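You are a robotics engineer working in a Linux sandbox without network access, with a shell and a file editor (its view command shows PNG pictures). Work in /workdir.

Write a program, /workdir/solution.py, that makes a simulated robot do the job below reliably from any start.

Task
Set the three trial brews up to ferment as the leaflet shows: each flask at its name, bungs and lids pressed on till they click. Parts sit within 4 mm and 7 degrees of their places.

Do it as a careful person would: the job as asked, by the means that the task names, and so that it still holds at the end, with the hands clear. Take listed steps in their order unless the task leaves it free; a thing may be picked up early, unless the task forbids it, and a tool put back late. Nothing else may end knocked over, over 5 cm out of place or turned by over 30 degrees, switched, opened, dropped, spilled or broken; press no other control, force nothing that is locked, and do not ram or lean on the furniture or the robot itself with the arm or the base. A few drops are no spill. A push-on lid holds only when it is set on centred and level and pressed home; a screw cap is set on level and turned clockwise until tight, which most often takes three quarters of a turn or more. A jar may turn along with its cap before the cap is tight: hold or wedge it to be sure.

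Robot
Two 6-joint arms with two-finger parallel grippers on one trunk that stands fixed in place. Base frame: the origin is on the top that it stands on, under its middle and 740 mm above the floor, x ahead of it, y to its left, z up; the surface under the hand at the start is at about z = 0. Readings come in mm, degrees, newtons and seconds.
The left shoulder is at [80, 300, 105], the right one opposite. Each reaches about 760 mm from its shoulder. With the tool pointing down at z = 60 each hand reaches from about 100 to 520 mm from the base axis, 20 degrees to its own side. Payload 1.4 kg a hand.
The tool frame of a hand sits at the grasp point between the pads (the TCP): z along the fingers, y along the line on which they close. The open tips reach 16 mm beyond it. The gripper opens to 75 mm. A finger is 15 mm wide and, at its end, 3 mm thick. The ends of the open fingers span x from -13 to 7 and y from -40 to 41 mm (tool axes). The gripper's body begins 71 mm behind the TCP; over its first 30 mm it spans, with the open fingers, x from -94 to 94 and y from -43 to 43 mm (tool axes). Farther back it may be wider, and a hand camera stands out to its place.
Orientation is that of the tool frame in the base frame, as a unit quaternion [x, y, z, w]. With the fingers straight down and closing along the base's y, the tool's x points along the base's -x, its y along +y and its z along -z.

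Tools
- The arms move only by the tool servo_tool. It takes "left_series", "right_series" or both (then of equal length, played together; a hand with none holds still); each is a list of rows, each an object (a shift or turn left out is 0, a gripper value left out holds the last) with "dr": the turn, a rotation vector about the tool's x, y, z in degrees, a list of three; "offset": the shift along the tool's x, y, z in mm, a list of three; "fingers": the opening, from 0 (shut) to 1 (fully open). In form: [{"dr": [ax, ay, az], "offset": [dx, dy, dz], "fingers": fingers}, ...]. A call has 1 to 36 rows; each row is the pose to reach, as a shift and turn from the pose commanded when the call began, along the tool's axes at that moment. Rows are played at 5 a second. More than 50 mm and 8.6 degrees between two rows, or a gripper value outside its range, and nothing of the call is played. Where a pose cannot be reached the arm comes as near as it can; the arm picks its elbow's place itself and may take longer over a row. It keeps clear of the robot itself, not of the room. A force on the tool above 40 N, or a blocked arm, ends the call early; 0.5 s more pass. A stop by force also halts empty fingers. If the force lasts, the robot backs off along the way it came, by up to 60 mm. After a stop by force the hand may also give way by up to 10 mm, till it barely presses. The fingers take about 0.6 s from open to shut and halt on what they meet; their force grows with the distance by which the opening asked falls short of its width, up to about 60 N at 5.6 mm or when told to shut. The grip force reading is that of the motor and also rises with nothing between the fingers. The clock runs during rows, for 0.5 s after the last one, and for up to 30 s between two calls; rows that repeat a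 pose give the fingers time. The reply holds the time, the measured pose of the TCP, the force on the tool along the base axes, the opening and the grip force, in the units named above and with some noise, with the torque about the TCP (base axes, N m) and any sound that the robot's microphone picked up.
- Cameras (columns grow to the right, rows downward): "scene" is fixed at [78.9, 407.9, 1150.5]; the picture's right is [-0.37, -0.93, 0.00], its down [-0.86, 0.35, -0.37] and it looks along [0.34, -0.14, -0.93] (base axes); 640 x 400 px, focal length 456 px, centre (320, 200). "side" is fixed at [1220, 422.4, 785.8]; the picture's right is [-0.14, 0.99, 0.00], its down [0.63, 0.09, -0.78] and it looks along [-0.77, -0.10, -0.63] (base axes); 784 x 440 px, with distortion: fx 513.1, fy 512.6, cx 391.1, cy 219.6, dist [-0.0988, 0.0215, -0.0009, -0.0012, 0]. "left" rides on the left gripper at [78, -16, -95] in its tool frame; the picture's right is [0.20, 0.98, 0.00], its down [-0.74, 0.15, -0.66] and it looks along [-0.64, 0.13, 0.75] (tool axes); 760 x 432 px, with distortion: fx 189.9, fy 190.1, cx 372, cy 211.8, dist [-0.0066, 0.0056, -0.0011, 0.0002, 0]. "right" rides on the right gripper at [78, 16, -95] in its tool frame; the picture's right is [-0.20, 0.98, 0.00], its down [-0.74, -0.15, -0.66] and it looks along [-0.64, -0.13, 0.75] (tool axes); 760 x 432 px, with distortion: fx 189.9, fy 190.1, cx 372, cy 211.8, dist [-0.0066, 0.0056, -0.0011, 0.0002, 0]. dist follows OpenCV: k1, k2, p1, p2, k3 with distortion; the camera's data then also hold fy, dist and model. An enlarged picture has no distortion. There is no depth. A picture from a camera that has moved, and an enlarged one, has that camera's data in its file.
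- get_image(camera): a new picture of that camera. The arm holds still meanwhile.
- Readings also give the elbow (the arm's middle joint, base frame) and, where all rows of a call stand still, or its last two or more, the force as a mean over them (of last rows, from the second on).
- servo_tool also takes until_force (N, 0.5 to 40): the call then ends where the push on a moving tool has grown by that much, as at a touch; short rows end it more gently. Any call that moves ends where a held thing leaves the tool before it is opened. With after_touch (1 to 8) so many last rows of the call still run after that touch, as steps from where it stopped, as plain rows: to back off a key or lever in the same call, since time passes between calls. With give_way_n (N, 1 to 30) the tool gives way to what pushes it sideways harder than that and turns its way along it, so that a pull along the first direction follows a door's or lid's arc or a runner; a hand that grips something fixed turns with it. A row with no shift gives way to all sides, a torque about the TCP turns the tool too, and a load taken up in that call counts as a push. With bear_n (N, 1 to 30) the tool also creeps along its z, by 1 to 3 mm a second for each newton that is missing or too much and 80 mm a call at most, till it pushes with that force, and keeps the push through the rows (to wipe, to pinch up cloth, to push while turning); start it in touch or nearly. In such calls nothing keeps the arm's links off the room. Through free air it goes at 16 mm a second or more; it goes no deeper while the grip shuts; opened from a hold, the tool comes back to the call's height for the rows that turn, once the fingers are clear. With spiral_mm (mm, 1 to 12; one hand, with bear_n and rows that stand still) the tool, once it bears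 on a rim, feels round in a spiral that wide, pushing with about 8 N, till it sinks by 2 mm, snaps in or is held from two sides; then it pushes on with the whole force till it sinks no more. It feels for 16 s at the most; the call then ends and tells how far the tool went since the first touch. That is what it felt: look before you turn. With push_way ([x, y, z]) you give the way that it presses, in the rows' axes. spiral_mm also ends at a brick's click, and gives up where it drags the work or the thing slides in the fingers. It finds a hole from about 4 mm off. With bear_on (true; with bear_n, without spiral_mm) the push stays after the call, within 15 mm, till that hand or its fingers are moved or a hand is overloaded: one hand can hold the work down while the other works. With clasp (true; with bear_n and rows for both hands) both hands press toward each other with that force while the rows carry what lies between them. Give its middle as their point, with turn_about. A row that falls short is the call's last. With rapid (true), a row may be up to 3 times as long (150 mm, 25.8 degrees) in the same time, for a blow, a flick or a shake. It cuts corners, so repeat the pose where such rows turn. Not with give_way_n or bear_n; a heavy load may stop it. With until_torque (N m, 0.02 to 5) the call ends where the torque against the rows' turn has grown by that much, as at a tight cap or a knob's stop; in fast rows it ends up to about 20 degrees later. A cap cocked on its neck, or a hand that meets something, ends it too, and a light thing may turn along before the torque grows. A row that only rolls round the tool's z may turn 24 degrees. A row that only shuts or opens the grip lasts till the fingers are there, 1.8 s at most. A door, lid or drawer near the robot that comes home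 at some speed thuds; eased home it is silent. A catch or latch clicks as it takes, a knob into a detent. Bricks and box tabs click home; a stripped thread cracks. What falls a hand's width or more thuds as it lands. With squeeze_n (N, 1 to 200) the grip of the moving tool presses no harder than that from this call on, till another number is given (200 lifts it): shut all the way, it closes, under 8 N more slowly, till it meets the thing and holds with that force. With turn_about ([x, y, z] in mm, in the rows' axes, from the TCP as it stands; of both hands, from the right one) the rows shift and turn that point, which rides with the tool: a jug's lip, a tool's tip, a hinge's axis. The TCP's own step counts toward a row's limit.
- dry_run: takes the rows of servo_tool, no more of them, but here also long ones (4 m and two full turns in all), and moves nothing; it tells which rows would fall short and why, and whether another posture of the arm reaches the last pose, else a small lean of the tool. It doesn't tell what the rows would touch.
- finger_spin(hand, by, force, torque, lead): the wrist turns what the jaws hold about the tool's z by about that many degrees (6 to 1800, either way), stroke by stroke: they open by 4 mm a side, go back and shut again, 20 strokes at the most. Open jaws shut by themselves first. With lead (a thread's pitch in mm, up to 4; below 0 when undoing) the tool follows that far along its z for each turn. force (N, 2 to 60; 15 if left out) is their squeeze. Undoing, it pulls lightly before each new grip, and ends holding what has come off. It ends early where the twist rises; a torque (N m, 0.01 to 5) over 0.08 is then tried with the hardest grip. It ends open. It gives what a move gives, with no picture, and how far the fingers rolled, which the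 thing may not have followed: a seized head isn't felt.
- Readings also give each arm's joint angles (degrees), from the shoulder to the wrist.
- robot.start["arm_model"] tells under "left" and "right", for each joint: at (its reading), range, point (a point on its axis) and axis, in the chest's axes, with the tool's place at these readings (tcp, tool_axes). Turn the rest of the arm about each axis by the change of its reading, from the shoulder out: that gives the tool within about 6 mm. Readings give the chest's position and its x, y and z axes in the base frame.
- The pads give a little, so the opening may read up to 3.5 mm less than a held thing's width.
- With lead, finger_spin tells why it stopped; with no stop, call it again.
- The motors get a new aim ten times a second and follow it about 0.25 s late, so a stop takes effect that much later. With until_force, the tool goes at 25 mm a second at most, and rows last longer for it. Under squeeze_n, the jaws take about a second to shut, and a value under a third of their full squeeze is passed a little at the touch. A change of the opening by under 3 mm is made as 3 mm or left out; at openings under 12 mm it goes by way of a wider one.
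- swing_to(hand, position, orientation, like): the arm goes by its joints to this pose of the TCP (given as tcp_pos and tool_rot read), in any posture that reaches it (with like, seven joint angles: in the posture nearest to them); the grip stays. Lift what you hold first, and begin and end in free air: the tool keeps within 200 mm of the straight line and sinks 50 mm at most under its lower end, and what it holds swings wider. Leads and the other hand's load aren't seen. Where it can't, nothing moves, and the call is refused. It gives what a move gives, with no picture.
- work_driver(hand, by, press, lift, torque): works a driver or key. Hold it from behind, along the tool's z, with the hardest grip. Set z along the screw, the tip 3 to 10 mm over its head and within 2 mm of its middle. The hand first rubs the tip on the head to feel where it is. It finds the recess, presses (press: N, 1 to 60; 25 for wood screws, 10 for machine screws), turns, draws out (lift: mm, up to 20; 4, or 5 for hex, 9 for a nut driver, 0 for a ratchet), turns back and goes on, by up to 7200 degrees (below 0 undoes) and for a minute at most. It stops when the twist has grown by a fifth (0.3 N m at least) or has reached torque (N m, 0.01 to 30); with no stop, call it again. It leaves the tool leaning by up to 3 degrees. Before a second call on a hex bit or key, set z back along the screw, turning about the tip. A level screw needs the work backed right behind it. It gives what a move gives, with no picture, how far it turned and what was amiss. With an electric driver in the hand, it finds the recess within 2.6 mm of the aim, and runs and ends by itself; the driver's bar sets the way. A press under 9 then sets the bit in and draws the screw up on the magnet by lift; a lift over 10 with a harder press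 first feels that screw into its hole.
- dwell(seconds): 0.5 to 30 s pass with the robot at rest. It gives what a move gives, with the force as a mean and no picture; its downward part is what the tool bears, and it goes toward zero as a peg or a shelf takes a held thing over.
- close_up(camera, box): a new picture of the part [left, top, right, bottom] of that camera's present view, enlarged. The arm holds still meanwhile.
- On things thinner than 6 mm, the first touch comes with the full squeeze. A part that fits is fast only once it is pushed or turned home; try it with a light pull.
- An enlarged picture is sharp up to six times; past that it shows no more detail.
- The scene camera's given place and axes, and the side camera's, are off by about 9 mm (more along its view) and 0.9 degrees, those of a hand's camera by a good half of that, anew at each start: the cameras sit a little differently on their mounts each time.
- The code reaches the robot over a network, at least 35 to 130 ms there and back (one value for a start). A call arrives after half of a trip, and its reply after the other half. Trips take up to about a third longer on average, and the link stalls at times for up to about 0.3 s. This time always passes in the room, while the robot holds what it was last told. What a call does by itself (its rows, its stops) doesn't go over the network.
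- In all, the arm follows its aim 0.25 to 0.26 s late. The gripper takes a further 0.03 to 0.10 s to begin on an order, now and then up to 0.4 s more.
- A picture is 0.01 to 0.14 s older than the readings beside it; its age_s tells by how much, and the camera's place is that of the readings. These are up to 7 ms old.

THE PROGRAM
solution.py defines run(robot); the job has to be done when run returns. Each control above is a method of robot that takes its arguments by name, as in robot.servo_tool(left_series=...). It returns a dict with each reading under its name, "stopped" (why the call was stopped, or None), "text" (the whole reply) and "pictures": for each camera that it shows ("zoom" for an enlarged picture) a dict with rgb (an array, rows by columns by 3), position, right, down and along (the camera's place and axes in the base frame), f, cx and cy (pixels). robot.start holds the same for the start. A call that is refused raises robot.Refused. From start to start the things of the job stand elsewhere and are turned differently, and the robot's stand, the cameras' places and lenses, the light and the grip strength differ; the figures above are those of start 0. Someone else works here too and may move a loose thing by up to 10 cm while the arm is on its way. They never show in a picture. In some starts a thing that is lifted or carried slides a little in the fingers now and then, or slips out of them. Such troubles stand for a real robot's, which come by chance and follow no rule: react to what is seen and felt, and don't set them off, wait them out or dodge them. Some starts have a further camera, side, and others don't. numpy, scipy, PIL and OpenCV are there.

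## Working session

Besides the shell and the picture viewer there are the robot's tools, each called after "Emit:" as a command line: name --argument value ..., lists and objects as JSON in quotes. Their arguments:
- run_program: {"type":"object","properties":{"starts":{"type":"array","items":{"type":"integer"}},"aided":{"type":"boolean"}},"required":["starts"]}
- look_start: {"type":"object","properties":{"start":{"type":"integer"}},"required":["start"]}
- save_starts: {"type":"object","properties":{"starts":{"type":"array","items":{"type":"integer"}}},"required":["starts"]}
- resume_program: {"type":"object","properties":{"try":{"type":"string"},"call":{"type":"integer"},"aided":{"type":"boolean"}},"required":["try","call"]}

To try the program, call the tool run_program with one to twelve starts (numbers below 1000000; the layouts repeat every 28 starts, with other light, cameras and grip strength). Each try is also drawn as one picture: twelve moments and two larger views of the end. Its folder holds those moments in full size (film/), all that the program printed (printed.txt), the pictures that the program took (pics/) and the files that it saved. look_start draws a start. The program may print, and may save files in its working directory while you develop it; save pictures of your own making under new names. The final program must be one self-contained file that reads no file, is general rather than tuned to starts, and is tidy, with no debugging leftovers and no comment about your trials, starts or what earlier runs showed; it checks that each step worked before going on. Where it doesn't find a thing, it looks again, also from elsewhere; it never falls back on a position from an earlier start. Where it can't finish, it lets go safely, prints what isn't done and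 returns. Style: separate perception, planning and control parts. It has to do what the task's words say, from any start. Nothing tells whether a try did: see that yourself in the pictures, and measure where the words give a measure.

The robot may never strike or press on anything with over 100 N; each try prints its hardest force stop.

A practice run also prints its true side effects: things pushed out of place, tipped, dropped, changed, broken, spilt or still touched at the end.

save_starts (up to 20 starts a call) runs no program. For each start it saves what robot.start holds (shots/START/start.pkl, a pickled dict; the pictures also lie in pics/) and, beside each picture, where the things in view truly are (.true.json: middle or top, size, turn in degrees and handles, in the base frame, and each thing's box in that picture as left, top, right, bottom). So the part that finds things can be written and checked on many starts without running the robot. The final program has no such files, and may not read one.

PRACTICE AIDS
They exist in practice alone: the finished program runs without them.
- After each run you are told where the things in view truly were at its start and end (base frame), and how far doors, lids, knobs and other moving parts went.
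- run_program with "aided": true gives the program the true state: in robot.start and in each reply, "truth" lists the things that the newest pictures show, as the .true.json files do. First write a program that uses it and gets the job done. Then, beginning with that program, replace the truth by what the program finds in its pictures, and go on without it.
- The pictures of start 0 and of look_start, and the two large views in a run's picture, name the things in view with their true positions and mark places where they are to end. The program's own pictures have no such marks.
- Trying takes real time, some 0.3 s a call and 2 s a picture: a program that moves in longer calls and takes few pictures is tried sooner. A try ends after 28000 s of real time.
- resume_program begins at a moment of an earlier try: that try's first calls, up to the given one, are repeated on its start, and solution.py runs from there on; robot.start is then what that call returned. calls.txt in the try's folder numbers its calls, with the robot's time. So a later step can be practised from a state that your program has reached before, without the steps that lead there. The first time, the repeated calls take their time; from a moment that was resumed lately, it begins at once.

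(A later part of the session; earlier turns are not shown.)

```bash
cd /workdir && cat src/f_find.py src/g_plan.py
```

```text
# ======================================================================================
# PERCEPTION: finding things whose place isn't known
# ======================================================================================

def ring(radius, height, count=10, share=1.0):
    """Points on a level circle, or on the share of it that lies towards x."""
    angles = (np.arange(count) + 0.5 - count / 2) * 2 * np.pi * share / count
    return np.c_[radius * np.cos(angles), radius * np.sin(angles), np.full(count, height)]


def rim(half_length, half_width, height):
    """Points round a level rectangle."""
    sides = [(x, s * half_width, height) for x in np.linspace(-half_length, half_length, 9) for s in (-1, 1)]
    ends = [(s * half_length, y, height) for y in np.linspace(-0.7, 0.7, 4) * half_width for s in (-1, 1)]
    return np.array(sides + ends)


class Marks:
    """Points in a thing that show its colour, and points just beside it. A round thing's x faces the camera."""

    def __init__(self, material, inside, beside, brightness=(0, 9), oblong=False, bench=0.8):
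        """brightness: the least and the most, as a share of the bench's; bench: how much it counts beside it."""
        self.material, self.inside, self.beside = MATERIAL_INDEX[material], np.vstack(inside), np.vstack(beside)
        self.brightness, self.oblong, self.bench = brightness, oblong, bench
        self.radius = np.hypot(*self.inside[:, :2].T).max()


MARKS = {
    "leaflet": Marks("paper", [rim(203, 90, 4), rim(203, 45, 130), rim(203, 1, 257)],
                     [rim(222, 110, 0), rim(222, 50, 130), rim(210, 0, 282)], (0.4, 9), oblong=True, bench=0),
    "stand": Marks("dark", [rim(192, 30, 20), rim(192, 52, 12)], [rim(216, 72, 12)], (0, 1.15), oblong=True),
    "holder": Marks("wood", [rim(92, 28, 24), rim(60, 28, 10)], [rim(118, 52, 16)], oblong=True),
    "water": Marks("blue", [ring(15, 114), ring(22, 112)], [ring(36, 110, 14)]),
    **{name: Marks(name, [ring(33, 96, 9, 0.45), ring(33, 86, 8, 0.45), ring(33, 20, 4, 0.4)],
                   [ring(48, 10, 8, 0.5), ring(48, 115, 8, 0.5) * (-1, 1, 1)]) for name in BREWS},
    "bung": Marks("red", [ring(10, 27), ring(16, 24)], [ring(29, 20, 14)]),
    "lid": Marks("green", [ring(7, 10), ring(17, 9)], [ring(29, 6, 14)]),
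    "float": Marks("yellow", [ring(6, 8, 5), ring(6, 17, 5), ring(6, 26, 5)], [ring(21, 15, 14)]),
}


class Scan:
    """Looks through a whole picture for the colours of things that stand on the bench."""

    AREA = np.stack(np.meshgrid(np.arange(-150, 1050, 7.0), np.arange(-850, 950, 7.0), 0), -1)[:, :, 0]

    def __init__(self, eyes, camera, ignore=()):
        """Leaves out the robot, and the known things but for those to ignore."""
        self.picture, self.rng = eyes.take(camera), eyes.rng
        self.to_camera, self.eye = inverse(camera.pose), camera.pose[:3, 3]
        self.smooth = cv2.GaussianBlur(self.picture.rgb, (0, 0), 0.6)
        self.bench = likeness(self.smooth, MATERIAL_INDEX["table"])
        brightness = self.smooth.sum(-1)
        self.brightness = brightness / np.median(brightness[self.bench >= min(0.9, self.bench.max())])
        self.covered = np.zeros(brightness.shape, np.uint8)
        hulls, balls = eyes.robot_parts(camera)
        ball = np.vstack([ring(1, 0), ring(0.7, 0.7), ring(0.7, -0.7)])
        for x, y, z, radius in balls:
            self.cover(apply(self.to_camera, radius * ball + (x, y, z)))
        for hull in hulls + [hull for thing in eyes.world.things if thing not in ignore for hull in thing.hulls()]:
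            self.cover(apply(self.to_camera, hull.corners))
        self.area = self._bench_area()
        self.tree = KDTree(self.area[:, :2])

    def _bench_area(self):
        """The points of the grid that lie on the bench, in view and not at its very edge."""
        points = apply(self.to_camera, self.AREA)
        in_view = self.picture.contains(points)
        hue = chroma(self.picture.colours(self.picture.project(points), self.smooth))
        bare = in_view & (np.linalg.norm(hue - MATERIAL_CHROMA[MATERIAL_INDEX["table"]], axis=-1) < 0.04)
        bare = cv2.morphologyEx(np.uint8(bare), cv2.MORPH_OPEN, np.ones((7, 7)), borderValue=0)
        _, labels, stats, _ = cv2.connectedComponentsWithStats(bare)
        sizes = stats[labels, cv2.CC_STAT_AREA] * bare
        bench = np.zeros_like(bare)
        if sizes.any():
            cv2.fillConvexPoly(bench, cv2.convexHull(cv2.findNonZero(np.uint8(sizes > 0.15 * sizes.max()))), 1)
        return self.AREA[in_view & (cv2.erode(bench, np.ones((5, 5))) > 0)]

    def cover(self, corners):
        """Leaves out a convex solid, given in the camera's axes."""
        if corners[:, 2].min() > 15:
            cv2.fillConvexPoly(self.covered, cv2.convexHull(np.int32(self.picture.project(corners).round())), 1)

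    def _maps(self, marks):
        """For each pixel: how well it suits the thing, how well its surroundings, and whether it is seen."""
        own = likeness(self.smooth, marks.material) ** 2
        own *= (self.brightness > marks.brightness[0]) & (self.brightness < marks.brightness[1])
        maps = np.dstack([own, (1 - marks.bench * (1 - self.bench)) * (1 - own), np.ones_like(own)])
        maps[self.covered > 0] = maps[[0, -1]] = maps[:, [0, -1]] = 0
        return np.float32(maps)

    def _sample(self, maps, points, spots):
        """The means of the maps over points, for each spot (x, y, yaw)."""
        placed = np.einsum("nij,mj->nmi", turn(2, spots[:, 2]), points) + spots[:, None] * (1, 1, 0)
        return self.picture.colours(self.picture.project(apply(self.to_camera, placed)), maps).mean(1)

    def _scores(self, maps, marks, spots):
        if not marks.oblong:
            spots[:, 2] = np.arctan2(self.eye[1] - spots[:, 1], self.eye[0] - spots[:, 0])
        inside, beside = self._sample(maps, marks.inside, spots), self._sample(maps, marks.beside, spots)
        scores = inside[:, 0] / (0.3 + 0.7 * inside[:, 2]) * beside[:, 1] / (0.2 + 0.8 * beside[:, 2])
        return scores * np.isfinite(self.tree.query(spots[:, :2], distance_upper_bound=0.4 * marks.radius + 8)[0])

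    def candidates(self, kind, most):
        """The likeliest poses of a kind of thing, in the camera's axes and best first."""
        marks = MARKS[kind]
        maps = self._maps(marks)
        if not len(self.area):
            return []
        seeds = self.area[self._sample(maps, np.array([(0, 0, marks.inside[:, 2].mean())]), self.area)[:, 0] > 0.3]
        if not len(seeds):
            return []
        scatter = np.array([0.3 * marks.radius + 3, 0.3 * marks.radius + 3, 0.5])
        spots = self.rng.choice(seeds, min(8 * len(seeds), 20000 if marks.oblong else 5000))
        spots[:, 2] = self.rng.uniform(0, np.pi, len(spots))
        spots += turn(2, spots[:, 2])[..., 0] * marks.radius * self.rng.uniform(-0.8, 0.8, (len(spots), 1))
        for shrink in (1, 0.6, 0.35, 0.2, 0.1, 0.05, 0):
            scores = self._scores(maps, marks, spots)
            leaders = self._apart(spots, scores, 0.5 * marks.radius + 10, 2 * most + 8)
            best, best_scores = spots[leaders], scores[leaders]
            spots = np.repeat(best, 150 if marks.oblong else 30, axis=0)
            spots = np.vstack([best, spots + shrink * scatter * self.rng.standard_normal(spots.shape)])
        return [self.to_camera @ upright((*best[k, :2], 0), best[k, 2])
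                for k in self._apart(best, best_scores, marks.radius + 12, most) if best_scores[k] > 0.12]

    @staticmethod
    def _apart(spots, scores, apart, most):
        kept, scores = [], scores.copy()
        while len(kept) < most and scores.max() > -1:
            kept.append(int(scores.argmax()))
            scores[np.linalg.norm(spots[:, :2] - spots[kept[-1], :2], axis=1) < apart] = -2
        return kept


class Finder:
    """Puts the things of the job into the world, and finds those again that have left their place."""

    COUNTS = {"stand": 1, "holder": 1, "bung": 3, "lid": 2, "float": 2, "water": 1, "leaflet": 1,
              "plum": 1, "cider": 1, "ginger": 1, "cup": 2, "tube": 1}
    ON_BENCH = spread((60, 60, 0.3), (0.1, 0.1, 30))

    def __init__(self, eyes):
        self.eyes, self.world = eyes, eyes.world

    def missing(self):
        return [kind for kind, count in self.COUNTS.items() if len(self.world.all(kind)) < count]

    def search(self, camera):
        """Adds what the camera shows of the things that are still missing."""
        scan = Scan(self.eyes, camera)
        for kind in [kind for kind in self.missing() if kind in MARKS]:
            for seen in scan.candidates(kind, self.COUNTS[kind] + 3):
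                if kind not in self.missing():
                    break
                found, sighting = self._confirm(camera, kind, camera.pose @ seen)
                if found in self.missing():
                    thing = self.world.add(Body(found, frame()), self.ON_BENCH)
                    self.world.things.append(thing)
                    self._stand_at(thing, camera, sighting)
                    for hull in thing.shape.hulls:
                        scan.cover(apply(sighting.pose, hull.corners))
        if self.world.all("holder"):
            self._search_holder(camera, self.world.one("holder"))

    def find_again(self, thing, camera):
        """Looks for a thing on the bench, beginning near where it was."""
        riders = [other for other in self.world.things if thing in (other, other.parent)]
        found = [camera.pose @ seen for seen in Scan(self.eyes, camera, riders).candidates(thing.kind, 4)]
        for pose in sorted(found, key=lambda pose: np.linalg.norm(pose[:2, 3] - thing.pose[:2, 3])):
            kind, sighting = self._confirm(camera, thing.kind, pose, riders)
            if kind == thing.kind:
                self._stand_at(thing, camera, sighting)
                return True
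        return False

    def _stand_at(self, thing, camera, sighting):
        pose = camera.pose @ sighting.pose
        self.world.reset(thing, upright(pose[:3, 3] * (1, 1, 0), yaw_of(pose)), None, self.ON_BENCH)
        self.eyes.believe(camera, thing, sighting)

    def _occupied(self, kind, pose, ignore=()):
        foot = apply(pose, SHAPES[kind].middle * (1, 1, 0) + (0, 0, 6))
        return any(hull.distance(foot) < 0 for thing in self.world.things if thing not in ignore
                   and thing.kind != "leaflet" for hull in thing.hulls())

    def _fit(self, camera, picture, kind, pose, sigmas, ignore=()):
        hidden, view = self.eyes.hidden_test(camera, ignore), camera.pose
        return EdgeFit(picture, SHAPES[kind], inverse(view) @ pose, np.diag(sigmas ** 2),
                       lambda points: hidden(None, apply(view, points)), self.eyes.rng).best()

    def _confirm(self, camera, kind, pose, ignore=()):
        """What a close-up shows where a kind of thing seems to stand: its kind and sighting, or (None, None)."""
        marks, kinds = MARKS[kind], BREWS if kind in BREWS else (kind,)
        slack = 4 + 0.1 * marks.radius
        box = camera.box_round(apply(pose, SHAPES[kind].corners), 3 * slack)
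        if box is None or self._occupied(kind, pose, ignore):
            return None, None
        picture, sigmas = self.eyes.take(camera, box), spread((slack, slack, 10), (1.2, 1.2, 4))
        fits = [(kind, self._fit(camera, picture, kind, pose @ upright((0, 0, 0), yaw), sigmas, ignore))
                for kind in kinds for yaw in ((0, np.pi) if marks.oblong else (0,))]
        fits = [(kind, sighting) for kind, sighting in fits if sighting and sighting.quality > Eyes.GOOD
                and not self._occupied(kind, camera.pose @ sighting.pose, ignore)]
        return max(fits, key=lambda fit: fit[1].quality, default=(None, None))

    def _search_holder(self, camera, holder):
        """The cups stand in their seats, and the tube in its socket, turned any way."""
        wanted = [("cup", [upright(seat)]) for seat in CUP_SEATS]
        wanted.append(("tube", [upright(TUBE_SEAT, yaw) for yaw in np.arange(12) * np.pi / 6]))
        for kind, guesses in wanted:
            if any(np.linalg.norm(thing.local[:3, 3] - guesses[0][:3, 3]) < 20 for thing in self.world.all(kind)):
                continue
            corners = np.concatenate([apply(holder.pose @ guess, SHAPES[kind].corners) for guess in guesses])
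            picture = self.eyes.close_up(camera, [holder], corners)
            if picture is None:
                continue
            fits = [self._fit(camera, picture, kind, holder.pose @ guess, spread(2.5, (1.5, 1.5, 12)))
                    for guess in guesses]
            best = max(filter(None, fits), key=lambda fit: fit.quality * min(fit.count, 70), default=None)
            if best is not None and best.quality > Eyes.GOOD:
                local = upright(guesses[0][:3, 3], yaw_of(inverse(holder.pose) @ camera.pose @ best.pose))
                thing = self.world.add(Body(kind, local, holder), spread((0.7, 0.7, 0.5), (1, 1, 5)))
                self.world.things.append(thing)
                self.eyes.believe(camera, thing, best)


# ======================================================================================
# PLANNING: clearance
# ======================================================================================

class Fence:
    """The area that the arms keep over: where things and robot stood at first, and some way round,
    but not behind the leaflet, where there may be a wall."""

    def __init__(self, world, robot_points):
        points = np.concatenate([robot_points] + [apply(thing.pose, thing.shape.corners) for thing in world.things])
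        self.lines = lines = ConvexHull(points[:, :2]).equations
        allowance = 250.0
        if world.all("leaflet") and world.all("stand"):
            across = world.one("leaflet").pose[:2, 1]
            back = across * np.sign(across @ (world.one("leaflet").pose[:2, 3] - world.one("stand").pose[:2, 3]))
            allowance = np.where(lines[:, :2] @ back > 0.85, 25.0, allowance)
        self.normals, self.offsets = lines[:, :2], lines[:, 2] - allowance

    def on_bench(self, points):
        """Whether there is surely bench under each point."""
        return (points[:, :2] @ self.lines[:, :2].T + self.lines[:, 2]).max(1) < -30

    def gaps(self, balls):
        return -((balls[..., :2] @ self.normals.T + self.offsets).max(-1) + balls[..., 3]).max(-1)


class Clearance:
    """How near an arm comes to everything else, for batches of tool poses."""

    FAR = 40.0
    FINGER_SKIN = [(s, hull.skin(14)) for s, hull in FINGER_HULLS]
    BODY_SKIN = GRIPPER_BODY.skin(28)

    def __init__(self, world, hand, opening, places=None, close=(), load=None):
        """places: poses that some things are to be taken at (None: gone); close: things that the
        fingertips, like the table, may come up to; load: points of a held thing in tool axes."""
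        self.hand, self.fence, places = hand, world.fence, places or {}
        fingers = np.concatenate([points + (0, s * opening / 2, 0) for s, points in self.FINGER_SKIN])
        points = np.concatenate([fingers, self.BODY_SKIN] + ([] if load is None else [load]))
        self.tool = np.concatenate([np.c_[points, np.zeros(len(points))], camera_balls(hand.kinematics)])
        self.tips = np.zeros(len(self.tool) + len(LINK_BALLS), bool)
        self.tips[:len(fingers)] = bool(close) & (fingers[:, 2] > -45)
        self.own = np.arange(len(self.tips)) < len(self.tool)
        self.obstacles = [(hull, ~np.zeros_like(self.tips)) for hull in MAST]
        for thing in world.things:
            pose = places.get(thing, thing.pose)
            if pose is not None and (thing in places or thing.parent is not hand):
                exposed = ~(self.tips & (thing in close))
                self.obstacles += [(hull.moved(pose), exposed) for hull in thing.shape.hulls]
        for other in world.hands.values():
            exposed = self.own | (other is not hand)
            self.obstacles += [(hull, exposed) for hull in foot_hulls(other.kinematics)]
            if other is not hand:
                tool = np.concatenate([fingers, self.BODY_SKIN, camera_balls(other.kinematics)[:, :3]])
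                self.obstacles.append((Hull(apply(other.pose, tool)), exposed))
                self.other_balls = other.balls(other.posture)

    def gaps(self, poses, postures):
        tool = np.einsum("nij,mj->nmi", poses[:, :3, :3], self.tool[:, :3]) + poses[:, None, :3, 3]
        tool = np.concatenate([tool, np.broadcast_to(self.tool[:, 3:], tool.shape[:2] + (1,))], -1)
        links = self.hand.balls(postures)
        balls = np.concatenate([tool, links], 1)
        centres, radii = balls[..., :3], balls[..., 3]
        gaps = np.where(self.tips, self.FAR, np.minimum(centres[..., 2] - radii, self.FAR))
        for hull, exposed in self.obstacles:
            low, high = hull.corners.min(0), hull.corners.max(0)
            near = exposed & (np.maximum(low - centres, centres - high).max(-1) < radii + self.FAR)
            if near.any():
                gaps[near] = np.minimum(gaps[near], hull.distance(centres[near]) - radii[near])
        sparse = balls[:, np.r_[0:len(self.tool):6, len(self.tool) - 6:balls.shape[1]]]
        upper_arm = self._ball_gaps(sparse[:, :-len(LINK_BALLS)], links[:, :5]) - 10
        other_arm = self._ball_gaps(sparse, self.other_balls[None]) - 25
        out = np.min([gaps.min(1), upper_arm, other_arm], axis=0)
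        return out if self.fence is None else np.minimum(out, self.fence.gaps(sparse))

    @staticmethod
    def _ball_gaps(some, others):
        apart = np.linalg.norm(some[:, :, None, :3] - others[:, None, :, :3], axis=-1)
        return (apart - some[:, :, None, 3] - others[:, None, :, 3]).min((1, 2))

    def judge(self, poses, push=0.0):
        """The gap and the joints' room at each pose; both are below 0 where it can't be reached.

        push: a downward force for which the motors must be able to aim ahead.
        """
        postures = self.hand.posture_for(poses)
        room = self.hand.room(postures)
        for k in np.flatnonzero((room > 0) & (push > 0)):
            aim = postures[k] + self.hand.kinematics.lag_for(postures[k], -push * UP)
            room[k] = min(room[k], self.hand.room(aim) + 2 * DEG)
        gaps, reached = np.full(len(poses), -1.0), np.flatnonzero(room > 0)
        for batch in np.array_split(reached, 1 + len(reached) // 200):
            if len(batch):
                gaps[batch] = self.gaps(poses[batch], postures[batch])
        return gaps, room


# ======================================================================================
# PLANNING: ways through the air
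# ======================================================================================

class Router:
    """Finds a way for a tool that stays about as level as it is at the way's ends.

    A stance is (bearing, radius, height, heading less bearing, pitch, bank), seen from the arm's foot.
    """

    SCALE = np.array([400.0, 1, 1, 220, 220, 220])
    GAP = 22.0

    def __init__(self, clearance, rng, sway):
        """sway: how far the pitch may stray on the way."""
        self.clearance, self.rng, self.sway = clearance, rng, sway
        self.foot = clearance.hand.kinematics.base

    def stance(self, pose):
        x, y, z = pose[:3, 3] - self.foot
        bearing, (heading, pitch, bank) = np.arctan2(y, x), tool_angles(pose)
        return np.array([bearing, np.hypot(x, y), z, wrap(heading - bearing), pitch, bank])

    def poses(self, stances):
        bearing, radius, height, swing, pitch, bank = stances.T
        positions = np.c_[radius * np.cos(bearing), radius * np.sin(bearing), height] + self.foot
        return frame(positions, tool_rotation(bearing + swing, pitch, bank))

    def line(self, start, end, step):
        count = int(np.linalg.norm((end - start) * self.SCALE) / step) + 1
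        return start + np.linspace(0, 1, count + 1)[:, None] * (end - start)

    def free(self, stances):
        """Near the way's ends, no more gap and room are asked for than the ends have."""
        gaps, room = self.clearance.judge(self.poses(stances))
        away = np.linalg.norm((stances[:, None] - self.ends) * self.SCALE, axis=-1)
        wanted_gap = np.minimum((self.end_gaps - 1.5 + 0.15 * away).min(1), self.gap)
        wanted_room = np.minimum((self.end_room - DEG + 0.02 * DEG * away).min(1), 3 * DEG)
        return (gaps >= wanted_gap) & (room >= wanted_room)

    def passable(self, start, end):
        return self.free(self.line(start, end, 14)).all()

    def way(self, start, end):
        """The corners of a free way between two poses, as stances."""
        self.ends = np.array([self.stance(start), self.stance(end)])
        self.end_gaps, self.end_room = self.clearance.judge(self.poses(self.ends))
        for self.gap, count in ((self.GAP, 300), (self.GAP, 900), (0.5 * self.GAP, 1200)):
            if self.passable(*self.ends):
                return self.ends
            corners = self._search(np.vstack([self.ends, self._samples(count)]))
            if corners is not None:
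                return self._straighten(corners)
        raise Failure("there is no free way for the arm")

    def _samples(self, count):
        share = np.clip(self.rng.uniform(-0.35, 1.35, (3 * count, 1)), 0, 1)
        scatter = self.rng.standard_normal((3 * count, 6)) * self.rng.uniform(0.1, 1, (3 * count, 1))
        stances = self.ends[0] + share * (self.ends[1] - self.ends[0]) + scatter * (0.35, 130, 0, 0.4, 0.35, 0)
        stances[:, 2] += np.abs(scatter[:, 2]) * 170
        stances[:, 4] = np.clip(stances[:, 4], self.ends[:, 4].min() - self.sway, self.ends[:, 4].max() + self.sway)
        stances = stances[self.clearance.hand.room(self.clearance.hand.posture_for(self.poses(stances))) > 0][:count]
        return stances[self.free(stances)]

    def _search(self, nodes):
        """The shortest and lowest way over a graph whose edges are tested only when they are wanted."""
        scaled = nodes * self.SCALE
        lengths = np.linalg.norm(scaled[:, None] - scaled, axis=-1)
        linked = lengths <= np.sort(lengths, axis=1)[:, [min(14, len(nodes) - 1)]]
        linked[:2] |= lengths[:2] < 200
        costs = lengths * (1 + (nodes[:, None, 2] + nodes[:, 2]) / 600) * (linked | linked.T)
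        passed = set()
        for _ in range(250):
            before = dijkstra(costs, indices=1, return_predecessors=True)[1]
            if before[0] < 0:
                return None
            route = [0]
            while route[-1] != 1:
                route.append(before[route[-1]])
            for a, b in itertools.pairwise(route):
                if (a, b) not in passed and not self.passable(nodes[a], nodes[b]):
                    costs[a, b] = costs[b, a] = 0
                    break
                passed.add((a, b))
            else:
                return nodes[route]
        return None

    def _straighten(self, corners):
        kept = [0]
        while kept[-1] < len(corners) - 1:
            kept.append(next(k for k in range(len(corners) - 1, kept[-1], -1)
                             if k == kept[-1] + 1 or self.passable(corners[kept[-1]], corners[k])))
        return corners[kept]
```

```bash
cd /workdir && cat src/h_grips.py src/i_control.py
```

```text
# ======================================================================================
# PLANNING: where things go, and how they are gripped on the way there
# ======================================================================================

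HEADINGS = np.arange(48) * 7.5 * DEG


class Hold:
    """How a round thing is held. Its tools are poses in the thing's axes; those of a row differ only
    by a turn about the thing's axis, so the thing can be taken with one and left with another."""

    def __init__(self, height, depth, width, squeeze, weight=0.0):
        """height: of the point on its axis that lies depth beyond the TCP; squeeze and weight in N."""
        self.height, self.depth, self.width, self.squeeze, self.weight = height, depth, width, squeeze, weight
        self.opening = min(width + 26, OPEN)

    def tools(self):
        rotations = tool_rotation(HEADINGS, np.arange(15, 101, 5)[:, None] * DEG)
        return frame(self.height * UP - self.depth * rotations[..., 2], rotations)

    def tools_like(self, tool):
        return upright((0, 0, 0), HEADINGS)[None] @ tool


class TubeHold(Hold):
    """The tube is held across its level part, where it can't swing round."""

    def tools(self):
        angles = itertools.product((0, 180), range(-15, 61, 5), range(-75, 76, 5))
        rotations = tool_rotation(*(np.array(list(angles)).T * DEG))
        return frame((TUBE_SPAN / 2, 0, self.height) - self.depth * rotations[..., 2], rotations)[:, None]

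    def tools_like(self, tool):
        return tool[None, None]


HOLDS = {
    **{name: Hold(143, 0, 36, 50, weight=5.6) for name in BREWS},
    "water": Hold(108, 0, 52, 40, weight=2.0),
    "bung": Hold(30.5, 6, 38, 45),
    "cup": Hold(62, 0, 34, 20),
    "float": Hold(28, 6, 21, 20),
    "lid": Hold(14.5, 6, 42.6, 35),
    "tube": TubeHold(161, 4, 9.6, 35),
}


class Seat:
    """A place for a thing, in the axes of its base (None is the bench). Heights count from that place."""

    def __init__(self, base, position, mouth=0.0, rest=0.0, press=0.0, play=3.0):
        """mouth: the height at which the thing begins to go in; rest: the height down to which it is
        carried; press: about the force in N at which it clicks; play: how far it can sit off centre."""
        self.base, self.local = base, upright(position)
        self.bases = [base] if base else []
        self.mouths = [(mouth, np.zeros(3))]          # each with the point of the thing that goes in there
        self.rest, self.press, self.play = rest, press, play
        self.drop = 0.0 if press else rest
        self.hover = mouth + (18.0 if base else 30.0)

    @property
    def pose(self):
        return self.local if self.base is None else self.base.pose @ self.local

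    def offset(self, thing, point=(0, 0, 0)):
        """Where a point of the thing is, counted from where it is to be."""
        return apply(inverse(self.pose) @ thing.pose, point) - point

    def holds(self, thing):
        """Whether the thing sits here, as nearly as a camera can tell."""
        x, y, z = self.offset(thing, self.mouths[-1][1])
        return np.hypot(x, y) < self.play + 3.5 and abs(z) < 3 and tilt_of(thing.pose) < 6 * DEG


class TubeSeat(Seat):
    """The tube's long leg goes into the jar's lid, and then its short leg into a bung."""

    COLLAR = np.array([TUBE_SPAN, 0, 116])

    def __init__(self, bung, jar):
        super().__init__(bung, (0, 0, bung.shape.height), mouth=64, play=0.5)
        self.jar, self.bases = jar, [bung, jar]
        self.mouths.append((20.0, np.array([TUBE_SPAN, 0, 96])))

    @property
    def pose(self):
        mouth = super().pose[:3, 3]
        x, y, _ = mouth - apply(self.jar.pose, self.jar.shape.height * UP)
        return upright(mouth, np.arctan2(y, x)) @ frame(-self.COLLAR)


def well_seat(stand, name):
    return Seat(stand, WELLS[name], mouth=STAND_TOP - WELLS[name][2], play=2.0)


def bung_seat(flask):
    return Seat(flask, (0, 0, 139), mouth=16, rest=12, press=28, play=0.5)


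def cup_seat(bung):
    return Seat(bung, (0, 0, 6), mouth=22, play=0.4)


def float_seat(cup):
    return Seat(cup, (0, 0, 35), mouth=49, rest=37)


def lid_seat(cup):
    return Seat(cup, (0, 0, 76), mouth=8, rest=1, press=21, play=0.5)


class Grip:
    """A pose of the tool in a thing's axes, and the shift between there and free air."""

    def __init__(self, tool, away):
        self.tool, self.away = tool, away


class GripTable:
    """Grips of one hand on a thing at some pose, scored from 0 to 1; below 0 where they can't be had."""

    LEAST_GAP, LEAST_ROOM = 5.0, 2.5 * DEG

    def __init__(self, world, hand, thing, tools, pose, rise, close=(), push=0.0):
        """rise: how far the thing must go straight up from there; close: what the fingertips may come up
        to; push: the force with which the thing is pressed down."""
        self.tools, hold, poses = tools, HOLDS[thing.kind], pose @ tools
        heading, pitch, bank = tool_angles(poses)
        x, y, _ = pose[:3, 3] - hand.kinematics.base
        standing = Clearance(world, hand, hold.opening, {thing: pose}, (thing, *close))
        lifted = Clearance(world, hand, hold.width, {thing: None}, close)
        merit = self._merit(lifted, shifted(poses, rise * UP), np.abs(wrap(heading - np.arctan2(y, x))) < 135 * DEG)
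        merit = np.minimum(merit, self._merit(standing, poses, merit >= 0, push))
        plane = turn(2, heading) @ turn(0, bank)
        aways = np.array([-46 * poses[..., :3, 2], plane @ (-5, 0, 45), plane @ (-55, 0, 8)])
        merits = np.array([self._merit(standing, shifted(poses, away), merit >= 0) - 0.02 * k
                           for k, away in enumerate(aways[:1] if thing.kind == "tube" else aways)])
        self.away = np.take_along_axis(aways, merits.argmax(0)[None, ..., None], 0)[0]
        merit = np.minimum(merit, merits.max(0))
        swing, roll = np.abs(np.nan_to_num(hand.posture_for(poses)[..., 4:])).transpose(2, 0, 1)
        lean = np.arccos(np.clip(-poses[..., 2, 2], -1, 1))
        comfort = 1 - 0.15 * swing - 0.1 * roll - 0.3 * np.abs(lean - 35 * DEG)
        self.score = np.where(merit >= 0, (0.2 + 0.8 * merit) * comfort, -1)

    def _merit(self, clearance, poses, wanted, push=0.0):
        merit = np.full(wanted.shape, -1.0)
        gaps, room = clearance.judge(poses[wanted], push)
        merit[wanted] = np.minimum(np.minimum((gaps - self.LEAST_GAP) / 15, (room - self.LEAST_ROOM) / (7 * DEG)), 1)
        return merit

    def best(self, row=0):
        index = row, self.score[row].argmax()
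        return Grip(self.tools[index], self.away[index])


class Transfer:
    """The best grip for one hand to take a thing, such that it can also set it on a seat."""

    def __init__(self, hand, thing, seat, taking, leaving):
        self.hand, self.thing, self.seat = hand, thing, seat
        worse, better = np.sort([taking.score.max(1), leaving.score.max(1)], axis=0)
        scores = worse + 0.2 * worse.clip(0) * better
        self.score, self.grip = scores.max(), taking.best(scores.argmax())


class Planner:
    """Chooses hands and grips, and places on the bench for a change of grip."""

    GOOD = 0.35
    REACH = 380.0          # from an arm's foot to where it works best

    def __init__(self, world):
        self.world = world

    @staticmethod
    def rise(thing):
        """How far a thing must be lifted to be clear of what it stands in."""
        return {"cup": 40.0, "tube": 80.0}.get(thing.kind, 30.0 if thing.parent is None else 40.0)

    def taking(self, hand, thing, pose=None):
        pose = thing.pose if pose is None else pose
        return GripTable(self.world, hand, thing, HOLDS[thing.kind].tools(), pose, self.rise(thing))

    def leaving(self, hand, thing, seat):
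        hold = HOLDS[thing.kind]
        tools = hold.tools_like(inverse(thing.local)) if thing.parent is hand else hold.tools()
        return GripTable(self.world, hand, thing, tools, shifted(seat.pose, seat.drop * UP), seat.hover - seat.drop,
                         seat.bases[:1], seat.press)

    def direct(self, things, seat):
        """The best transfer of any of these like things to a seat; None if there is none."""
        transfers = []
        for hand in self.world.hands.values():
            leaving = self.leaving(hand, things[0], seat)
            if leaving.score.max() >= 0:
                transfers += [Transfer(hand, thing, seat, self.taking(hand, thing), leaving) for thing in things]
            if any(transfer.score > self.GOOD for transfer in transfers):
                break
        return max((t for t in transfers if t.score >= 0), key=lambda transfer: transfer.score, default=None)

    def bench_seats(self, thing, hands):
        """Free places on the bench for a thing, those first that suit these hands best."""
        spots = np.array(list(itertools.product(range(100, 750, 45), range(-450, 750, 45), [2.0])))
        hulls = MAST + [hull for hand in self.world.hands.values() for hull in foot_hulls(hand.kinematics)]
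        hulls += [hull for other in self.world.things if not other.held for hull in other.hulls()]
        gaps = np.min([hull.distance(spots) for hull in hulls], axis=0) - np.abs(thing.shape.corners[:, :2]).max()
        strain = np.max([np.abs(np.linalg.norm(spots - hand.kinematics.base, axis=1) - self.REACH)
                         for hand in hands], axis=0) + 2 * np.maximum(70 - gaps, 0)
        free = self.world.fence.on_bench(spots) & (gaps > 25)
        return [Seat(None, (*spots[k, :2], 0), play=10) for k in np.argsort(strain) if free[k]]

    def ferry(self, thing, seat):
        """The best transfer to a place on the bench from which the thing can go on to its seat."""
        hands, best, best_score = self.world.hands.values(), None, 0.0
        takings = {hand: self.taking(hand, thing) for hand in hands}
        leavings = {hand: self.leaving(hand, thing, seat) for hand in hands}
        for giver, taker in itertools.product(hands, hands):
            if takings[giver].score.max() < 0 or leavings[taker].score.max() < 0:
                continue
            for via in self.bench_seats(thing, (giver, taker))[:12]:
                first = Transfer(giver, thing, via, takings[giver], self.leaving(giver, thing, via))
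                if first.score > best_score:
                    second = Transfer(taker, thing, seat, self.taking(taker, thing, via.pose), leavings[taker])
                    if min(first.score, second.score) > best_score:
                        best, best_score = first, min(first.score, second.score)
                if best_score > self.GOOD:
                    return best
        return best


# ======================================================================================
# CONTROL: moving a soft arm exactly
# ======================================================================================

class Stopped(Failure):
    """The robot ended a move early."""


class Arm:
    """Drives one arm. Goals are true poses; the commands lead them by what friction and load take away."""

    ROW_SHIFT, ROW_TURN, ROWS = 50.0, 8.6 * DEG, 36
    READING_WEIGHTS = 1 / np.array([0.1, 0.1, 0.1, 0.001, 0.001, 0.001]) ** 2

    def __init__(self, robot, world, side):
        self.robot, self.world, self.side = robot, world, side
        self.hand = world.hands[side]
        self.kinematics = self.hand.kinematics
        self.push = np.zeros(3)          # the force that the tool is to exert
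        self.bias = np.zeros(6)          # what the last approaches fell short by
        self.clicked = False
        self._read(robot.start)
        self.hand.command = self.hand.read

    def _read(self, reply):
        """The joint angles are coarse; the tool's pose sharpens them."""
        posture = self.kinematics.from_reading(reply[self.side + "_joint angles"])
        tool, jacobian = self.kinematics.forward(posture), self.kinematics.jacobian(posture)
        turned = Rotation.from_quat(reply[self.side + "_tool_rot"]) * Rotation.from_matrix(tool[:3, :3].T)
        miss = np.r_[reply[self.side + "_tcp_pos"] - tool[:3, 3], turned.as_rotvec()]
        weighted = jacobian.T * self.READING_WEIGHTS
        step = np.linalg.solve(weighted @ jacobian + np.eye(6) / (0.04 * DEG) ** 2, weighted @ miss)
        self.world.set_posture(self.hand, posture + step)
        self.hand.opening, self.grip_force = reply[self.side + "_width"], reply[self.side + "_finger_force"]
        self.clicked |= "click" in reply.get("text", "")

    def synchronise(self):
        """Makes the robot's commanded pose, from which rows are counted, a known one."""
        posture = self._commands([self.hand.posture], [np.zeros(6)])[0]
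        tool = self.kinematics.forward(posture)
        self._read(self.robot.swing_to(hand=self.side, position=tool[:3, 3].tolist(),
                                       orientation=Rotation.from_matrix(tool[:3, :3]).as_quat().tolist(),
                                       like=self.kinematics.to_reading(posture)))
        self.hand.command = posture

    def _commands(self, postures, ways):
        """What to command to have true postures, with the joints moving the given ways (-1 to 1)."""
        commands = []
        for posture, way in zip(postures, ways):
            lag = self.kinematics.lag_for(posture, self.push)
            lag += way * self.kinematics.friction(posture, lag) + self.bias
            commands.append(posture - self.hand.departure(posture - self.hand.errors[0], lag) + lag)
        return np.clip(commands, self.kinematics.low + 0.3 * DEG, self.kinematics.high - 0.3 * DEG)

    def _row_lengths(self, postures):
        """The steps between postures, as shares of the longest row."""
        tools = self.kinematics.forward(postures)
        shifts = np.linalg.norm(np.diff(tools[:, :3, 3], axis=0), axis=1)
        turns = Rotation.from_matrix(tools[:-1, :3, :3].transpose(0, 2, 1) @ tools[1:, :3, :3]).magnitude()
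        return np.maximum(shifts / self.ROW_SHIFT, turns / self.ROW_TURN)

    def _play(self, commands, fingers=None, **options):
        path = np.vstack([self.hand.command, commands])
        path = np.concatenate([np.linspace(a, b, int(length / 0.9) + 2)[1:]
                               for (a, b), length in zip(itertools.pairwise(path), self._row_lengths(path))])
        for batch in np.array_split(path, 1 + (len(path) - 1) // self.ROWS):
            twists = [frame_to_twist(inverse(self.kinematics.forward(self.hand.command)) @ tool)
                      for tool in self.kinematics.forward(batch)]
            rows = [{"offset": twist[:3].tolist(), "dr": np.degrees(twist[3:]).tolist()} for twist in twists]
            if fingers is not None:
                rows = [{**row, "fingers": fingers} for row in rows]
            reply = self.robot.servo_tool(**{self.side + "_series": rows}, **options)
            self.hand.command = batch[-1]
            self._read(reply)
            if reply["stopped"]:
                self.push, self.bias = np.zeros(3), np.zeros(6)
                self.synchronise()
                raise Stopped(reply["stopped"])

    def _postures(self, poses):
        postures = self.hand.posture_for(poses)
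        if np.any(self.hand.room(postures) < -2 * DEG):
            raise Failure("the arm can't reach there")
        return postures

    def follow_postures(self, postures, pace):
        """Goes from where the arm is through true postures, easing in and out. pace: share of the longest row."""
        postures = np.vstack([self.hand.posture, postures])
        along = np.r_[0, np.cumsum(self._row_lengths(postures) + 1e-9)]
        count = int(along[-1] / pace) + 5
        steps = np.minimum(np.minimum(np.arange(count) + 1, count - 0.5 - np.arange(count)), 4)
        marks = np.cumsum(steps) * along[-1] / steps.sum()
        rows, before = (np.array([np.interp(at, along, joint) for joint in postures.T]).T for at in (marks, marks - 0.2))
        self._play(self._commands(rows, np.tanh((rows - before) / (0.15 * DEG))))

    def follow(self, poses, pace):
        self.bias = np.zeros(6)
        self.follow_postures(self._postures(poses), pace)

    def glide(self, goal, pace=0.15):
        """Goes straight to a pose."""
        start = self.hand.pose
        twist = frame_to_twist(inverse(start) @ goal)
        shares = np.linspace(0, 1, int(np.linalg.norm(twist[:3]) / 8) + 2)[1:]
        self.follow_postures(self._postures(np.array([start @ twist_to_frame(s * twist) for s in shares])), pace)

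    def rise(self, height):
        """Goes straight up to a height, leaning the tool out as far as the wrist needs."""
        start, postures = self.hand.pose, []
        leaned = frame(start[:3, 3], start[:3, :3] @ turn(1, -np.arange(60) * DEG))
        for lift in np.arange(5, height - start[2, 3], 5):
            choices = self.hand.posture_for(shifted(leaned, lift * UP))
            postures += list(choices[self.hand.room(choices) > 3 * DEG][:1])
        if postures:
            self.follow_postures(postures, 0.4)

    def come_in(self, goal, start):
        """Backs off and brings every joint up to its goal from one side, so that friction acts as foreseen."""
        end, begin = self._postures(np.array([goal, start]))
        way = np.where(np.abs(end - begin) > 0.2 * DEG, np.sign(end - begin), 1)
        run = way * np.maximum(np.abs(end - begin), 0.7 * DEG)
        postures = end - run * np.array([1, 1, 0.75, 0.5, 0.3, 0.15, 0.05, 0])[:, None]
        self._play(self._commands(postures, [np.sign(postures[0] - self.hand.posture)] * 2 + [way] * 6))
        self.bias += 0.6 * np.clip(end - self.hand.posture, -1.5 * DEG, 1.5 * DEG)

    def bear(self, push, goal=None, rows=3):
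        """Changes the force that the tool exerts, while it stays where it is or at a goal."""
        posture = self.hand.posture if goal is None else self._postures(goal)
        self.push = np.array(push, float)
        command = self._commands([posture], [np.zeros(6)])[0]
        self._play(np.vstack([np.linspace(self.hand.command, command, rows + 1)[1:], command]))

    def _at_rest(self, rows):
        """Rows that keep the arm where it is, even when the gripper shakes its friction loose."""
        self.bias = np.zeros(6)
        return self._commands([self.hand.posture] * rows, np.zeros((rows, 6)))

    def open(self, width):
        for _ in range(3):
            if abs(width - self.hand.opening) > 3:
                self._play(self._at_rest(5), fingers=float(np.clip(width / OPEN, 0, 1)))

    def shut(self, squeeze):
        for _ in range(3):
            self._play(self._at_rest(10), fingers=0.0, squeeze_n=squeeze)
            if self.grip_force > 0.5 * squeeze:
                return
```

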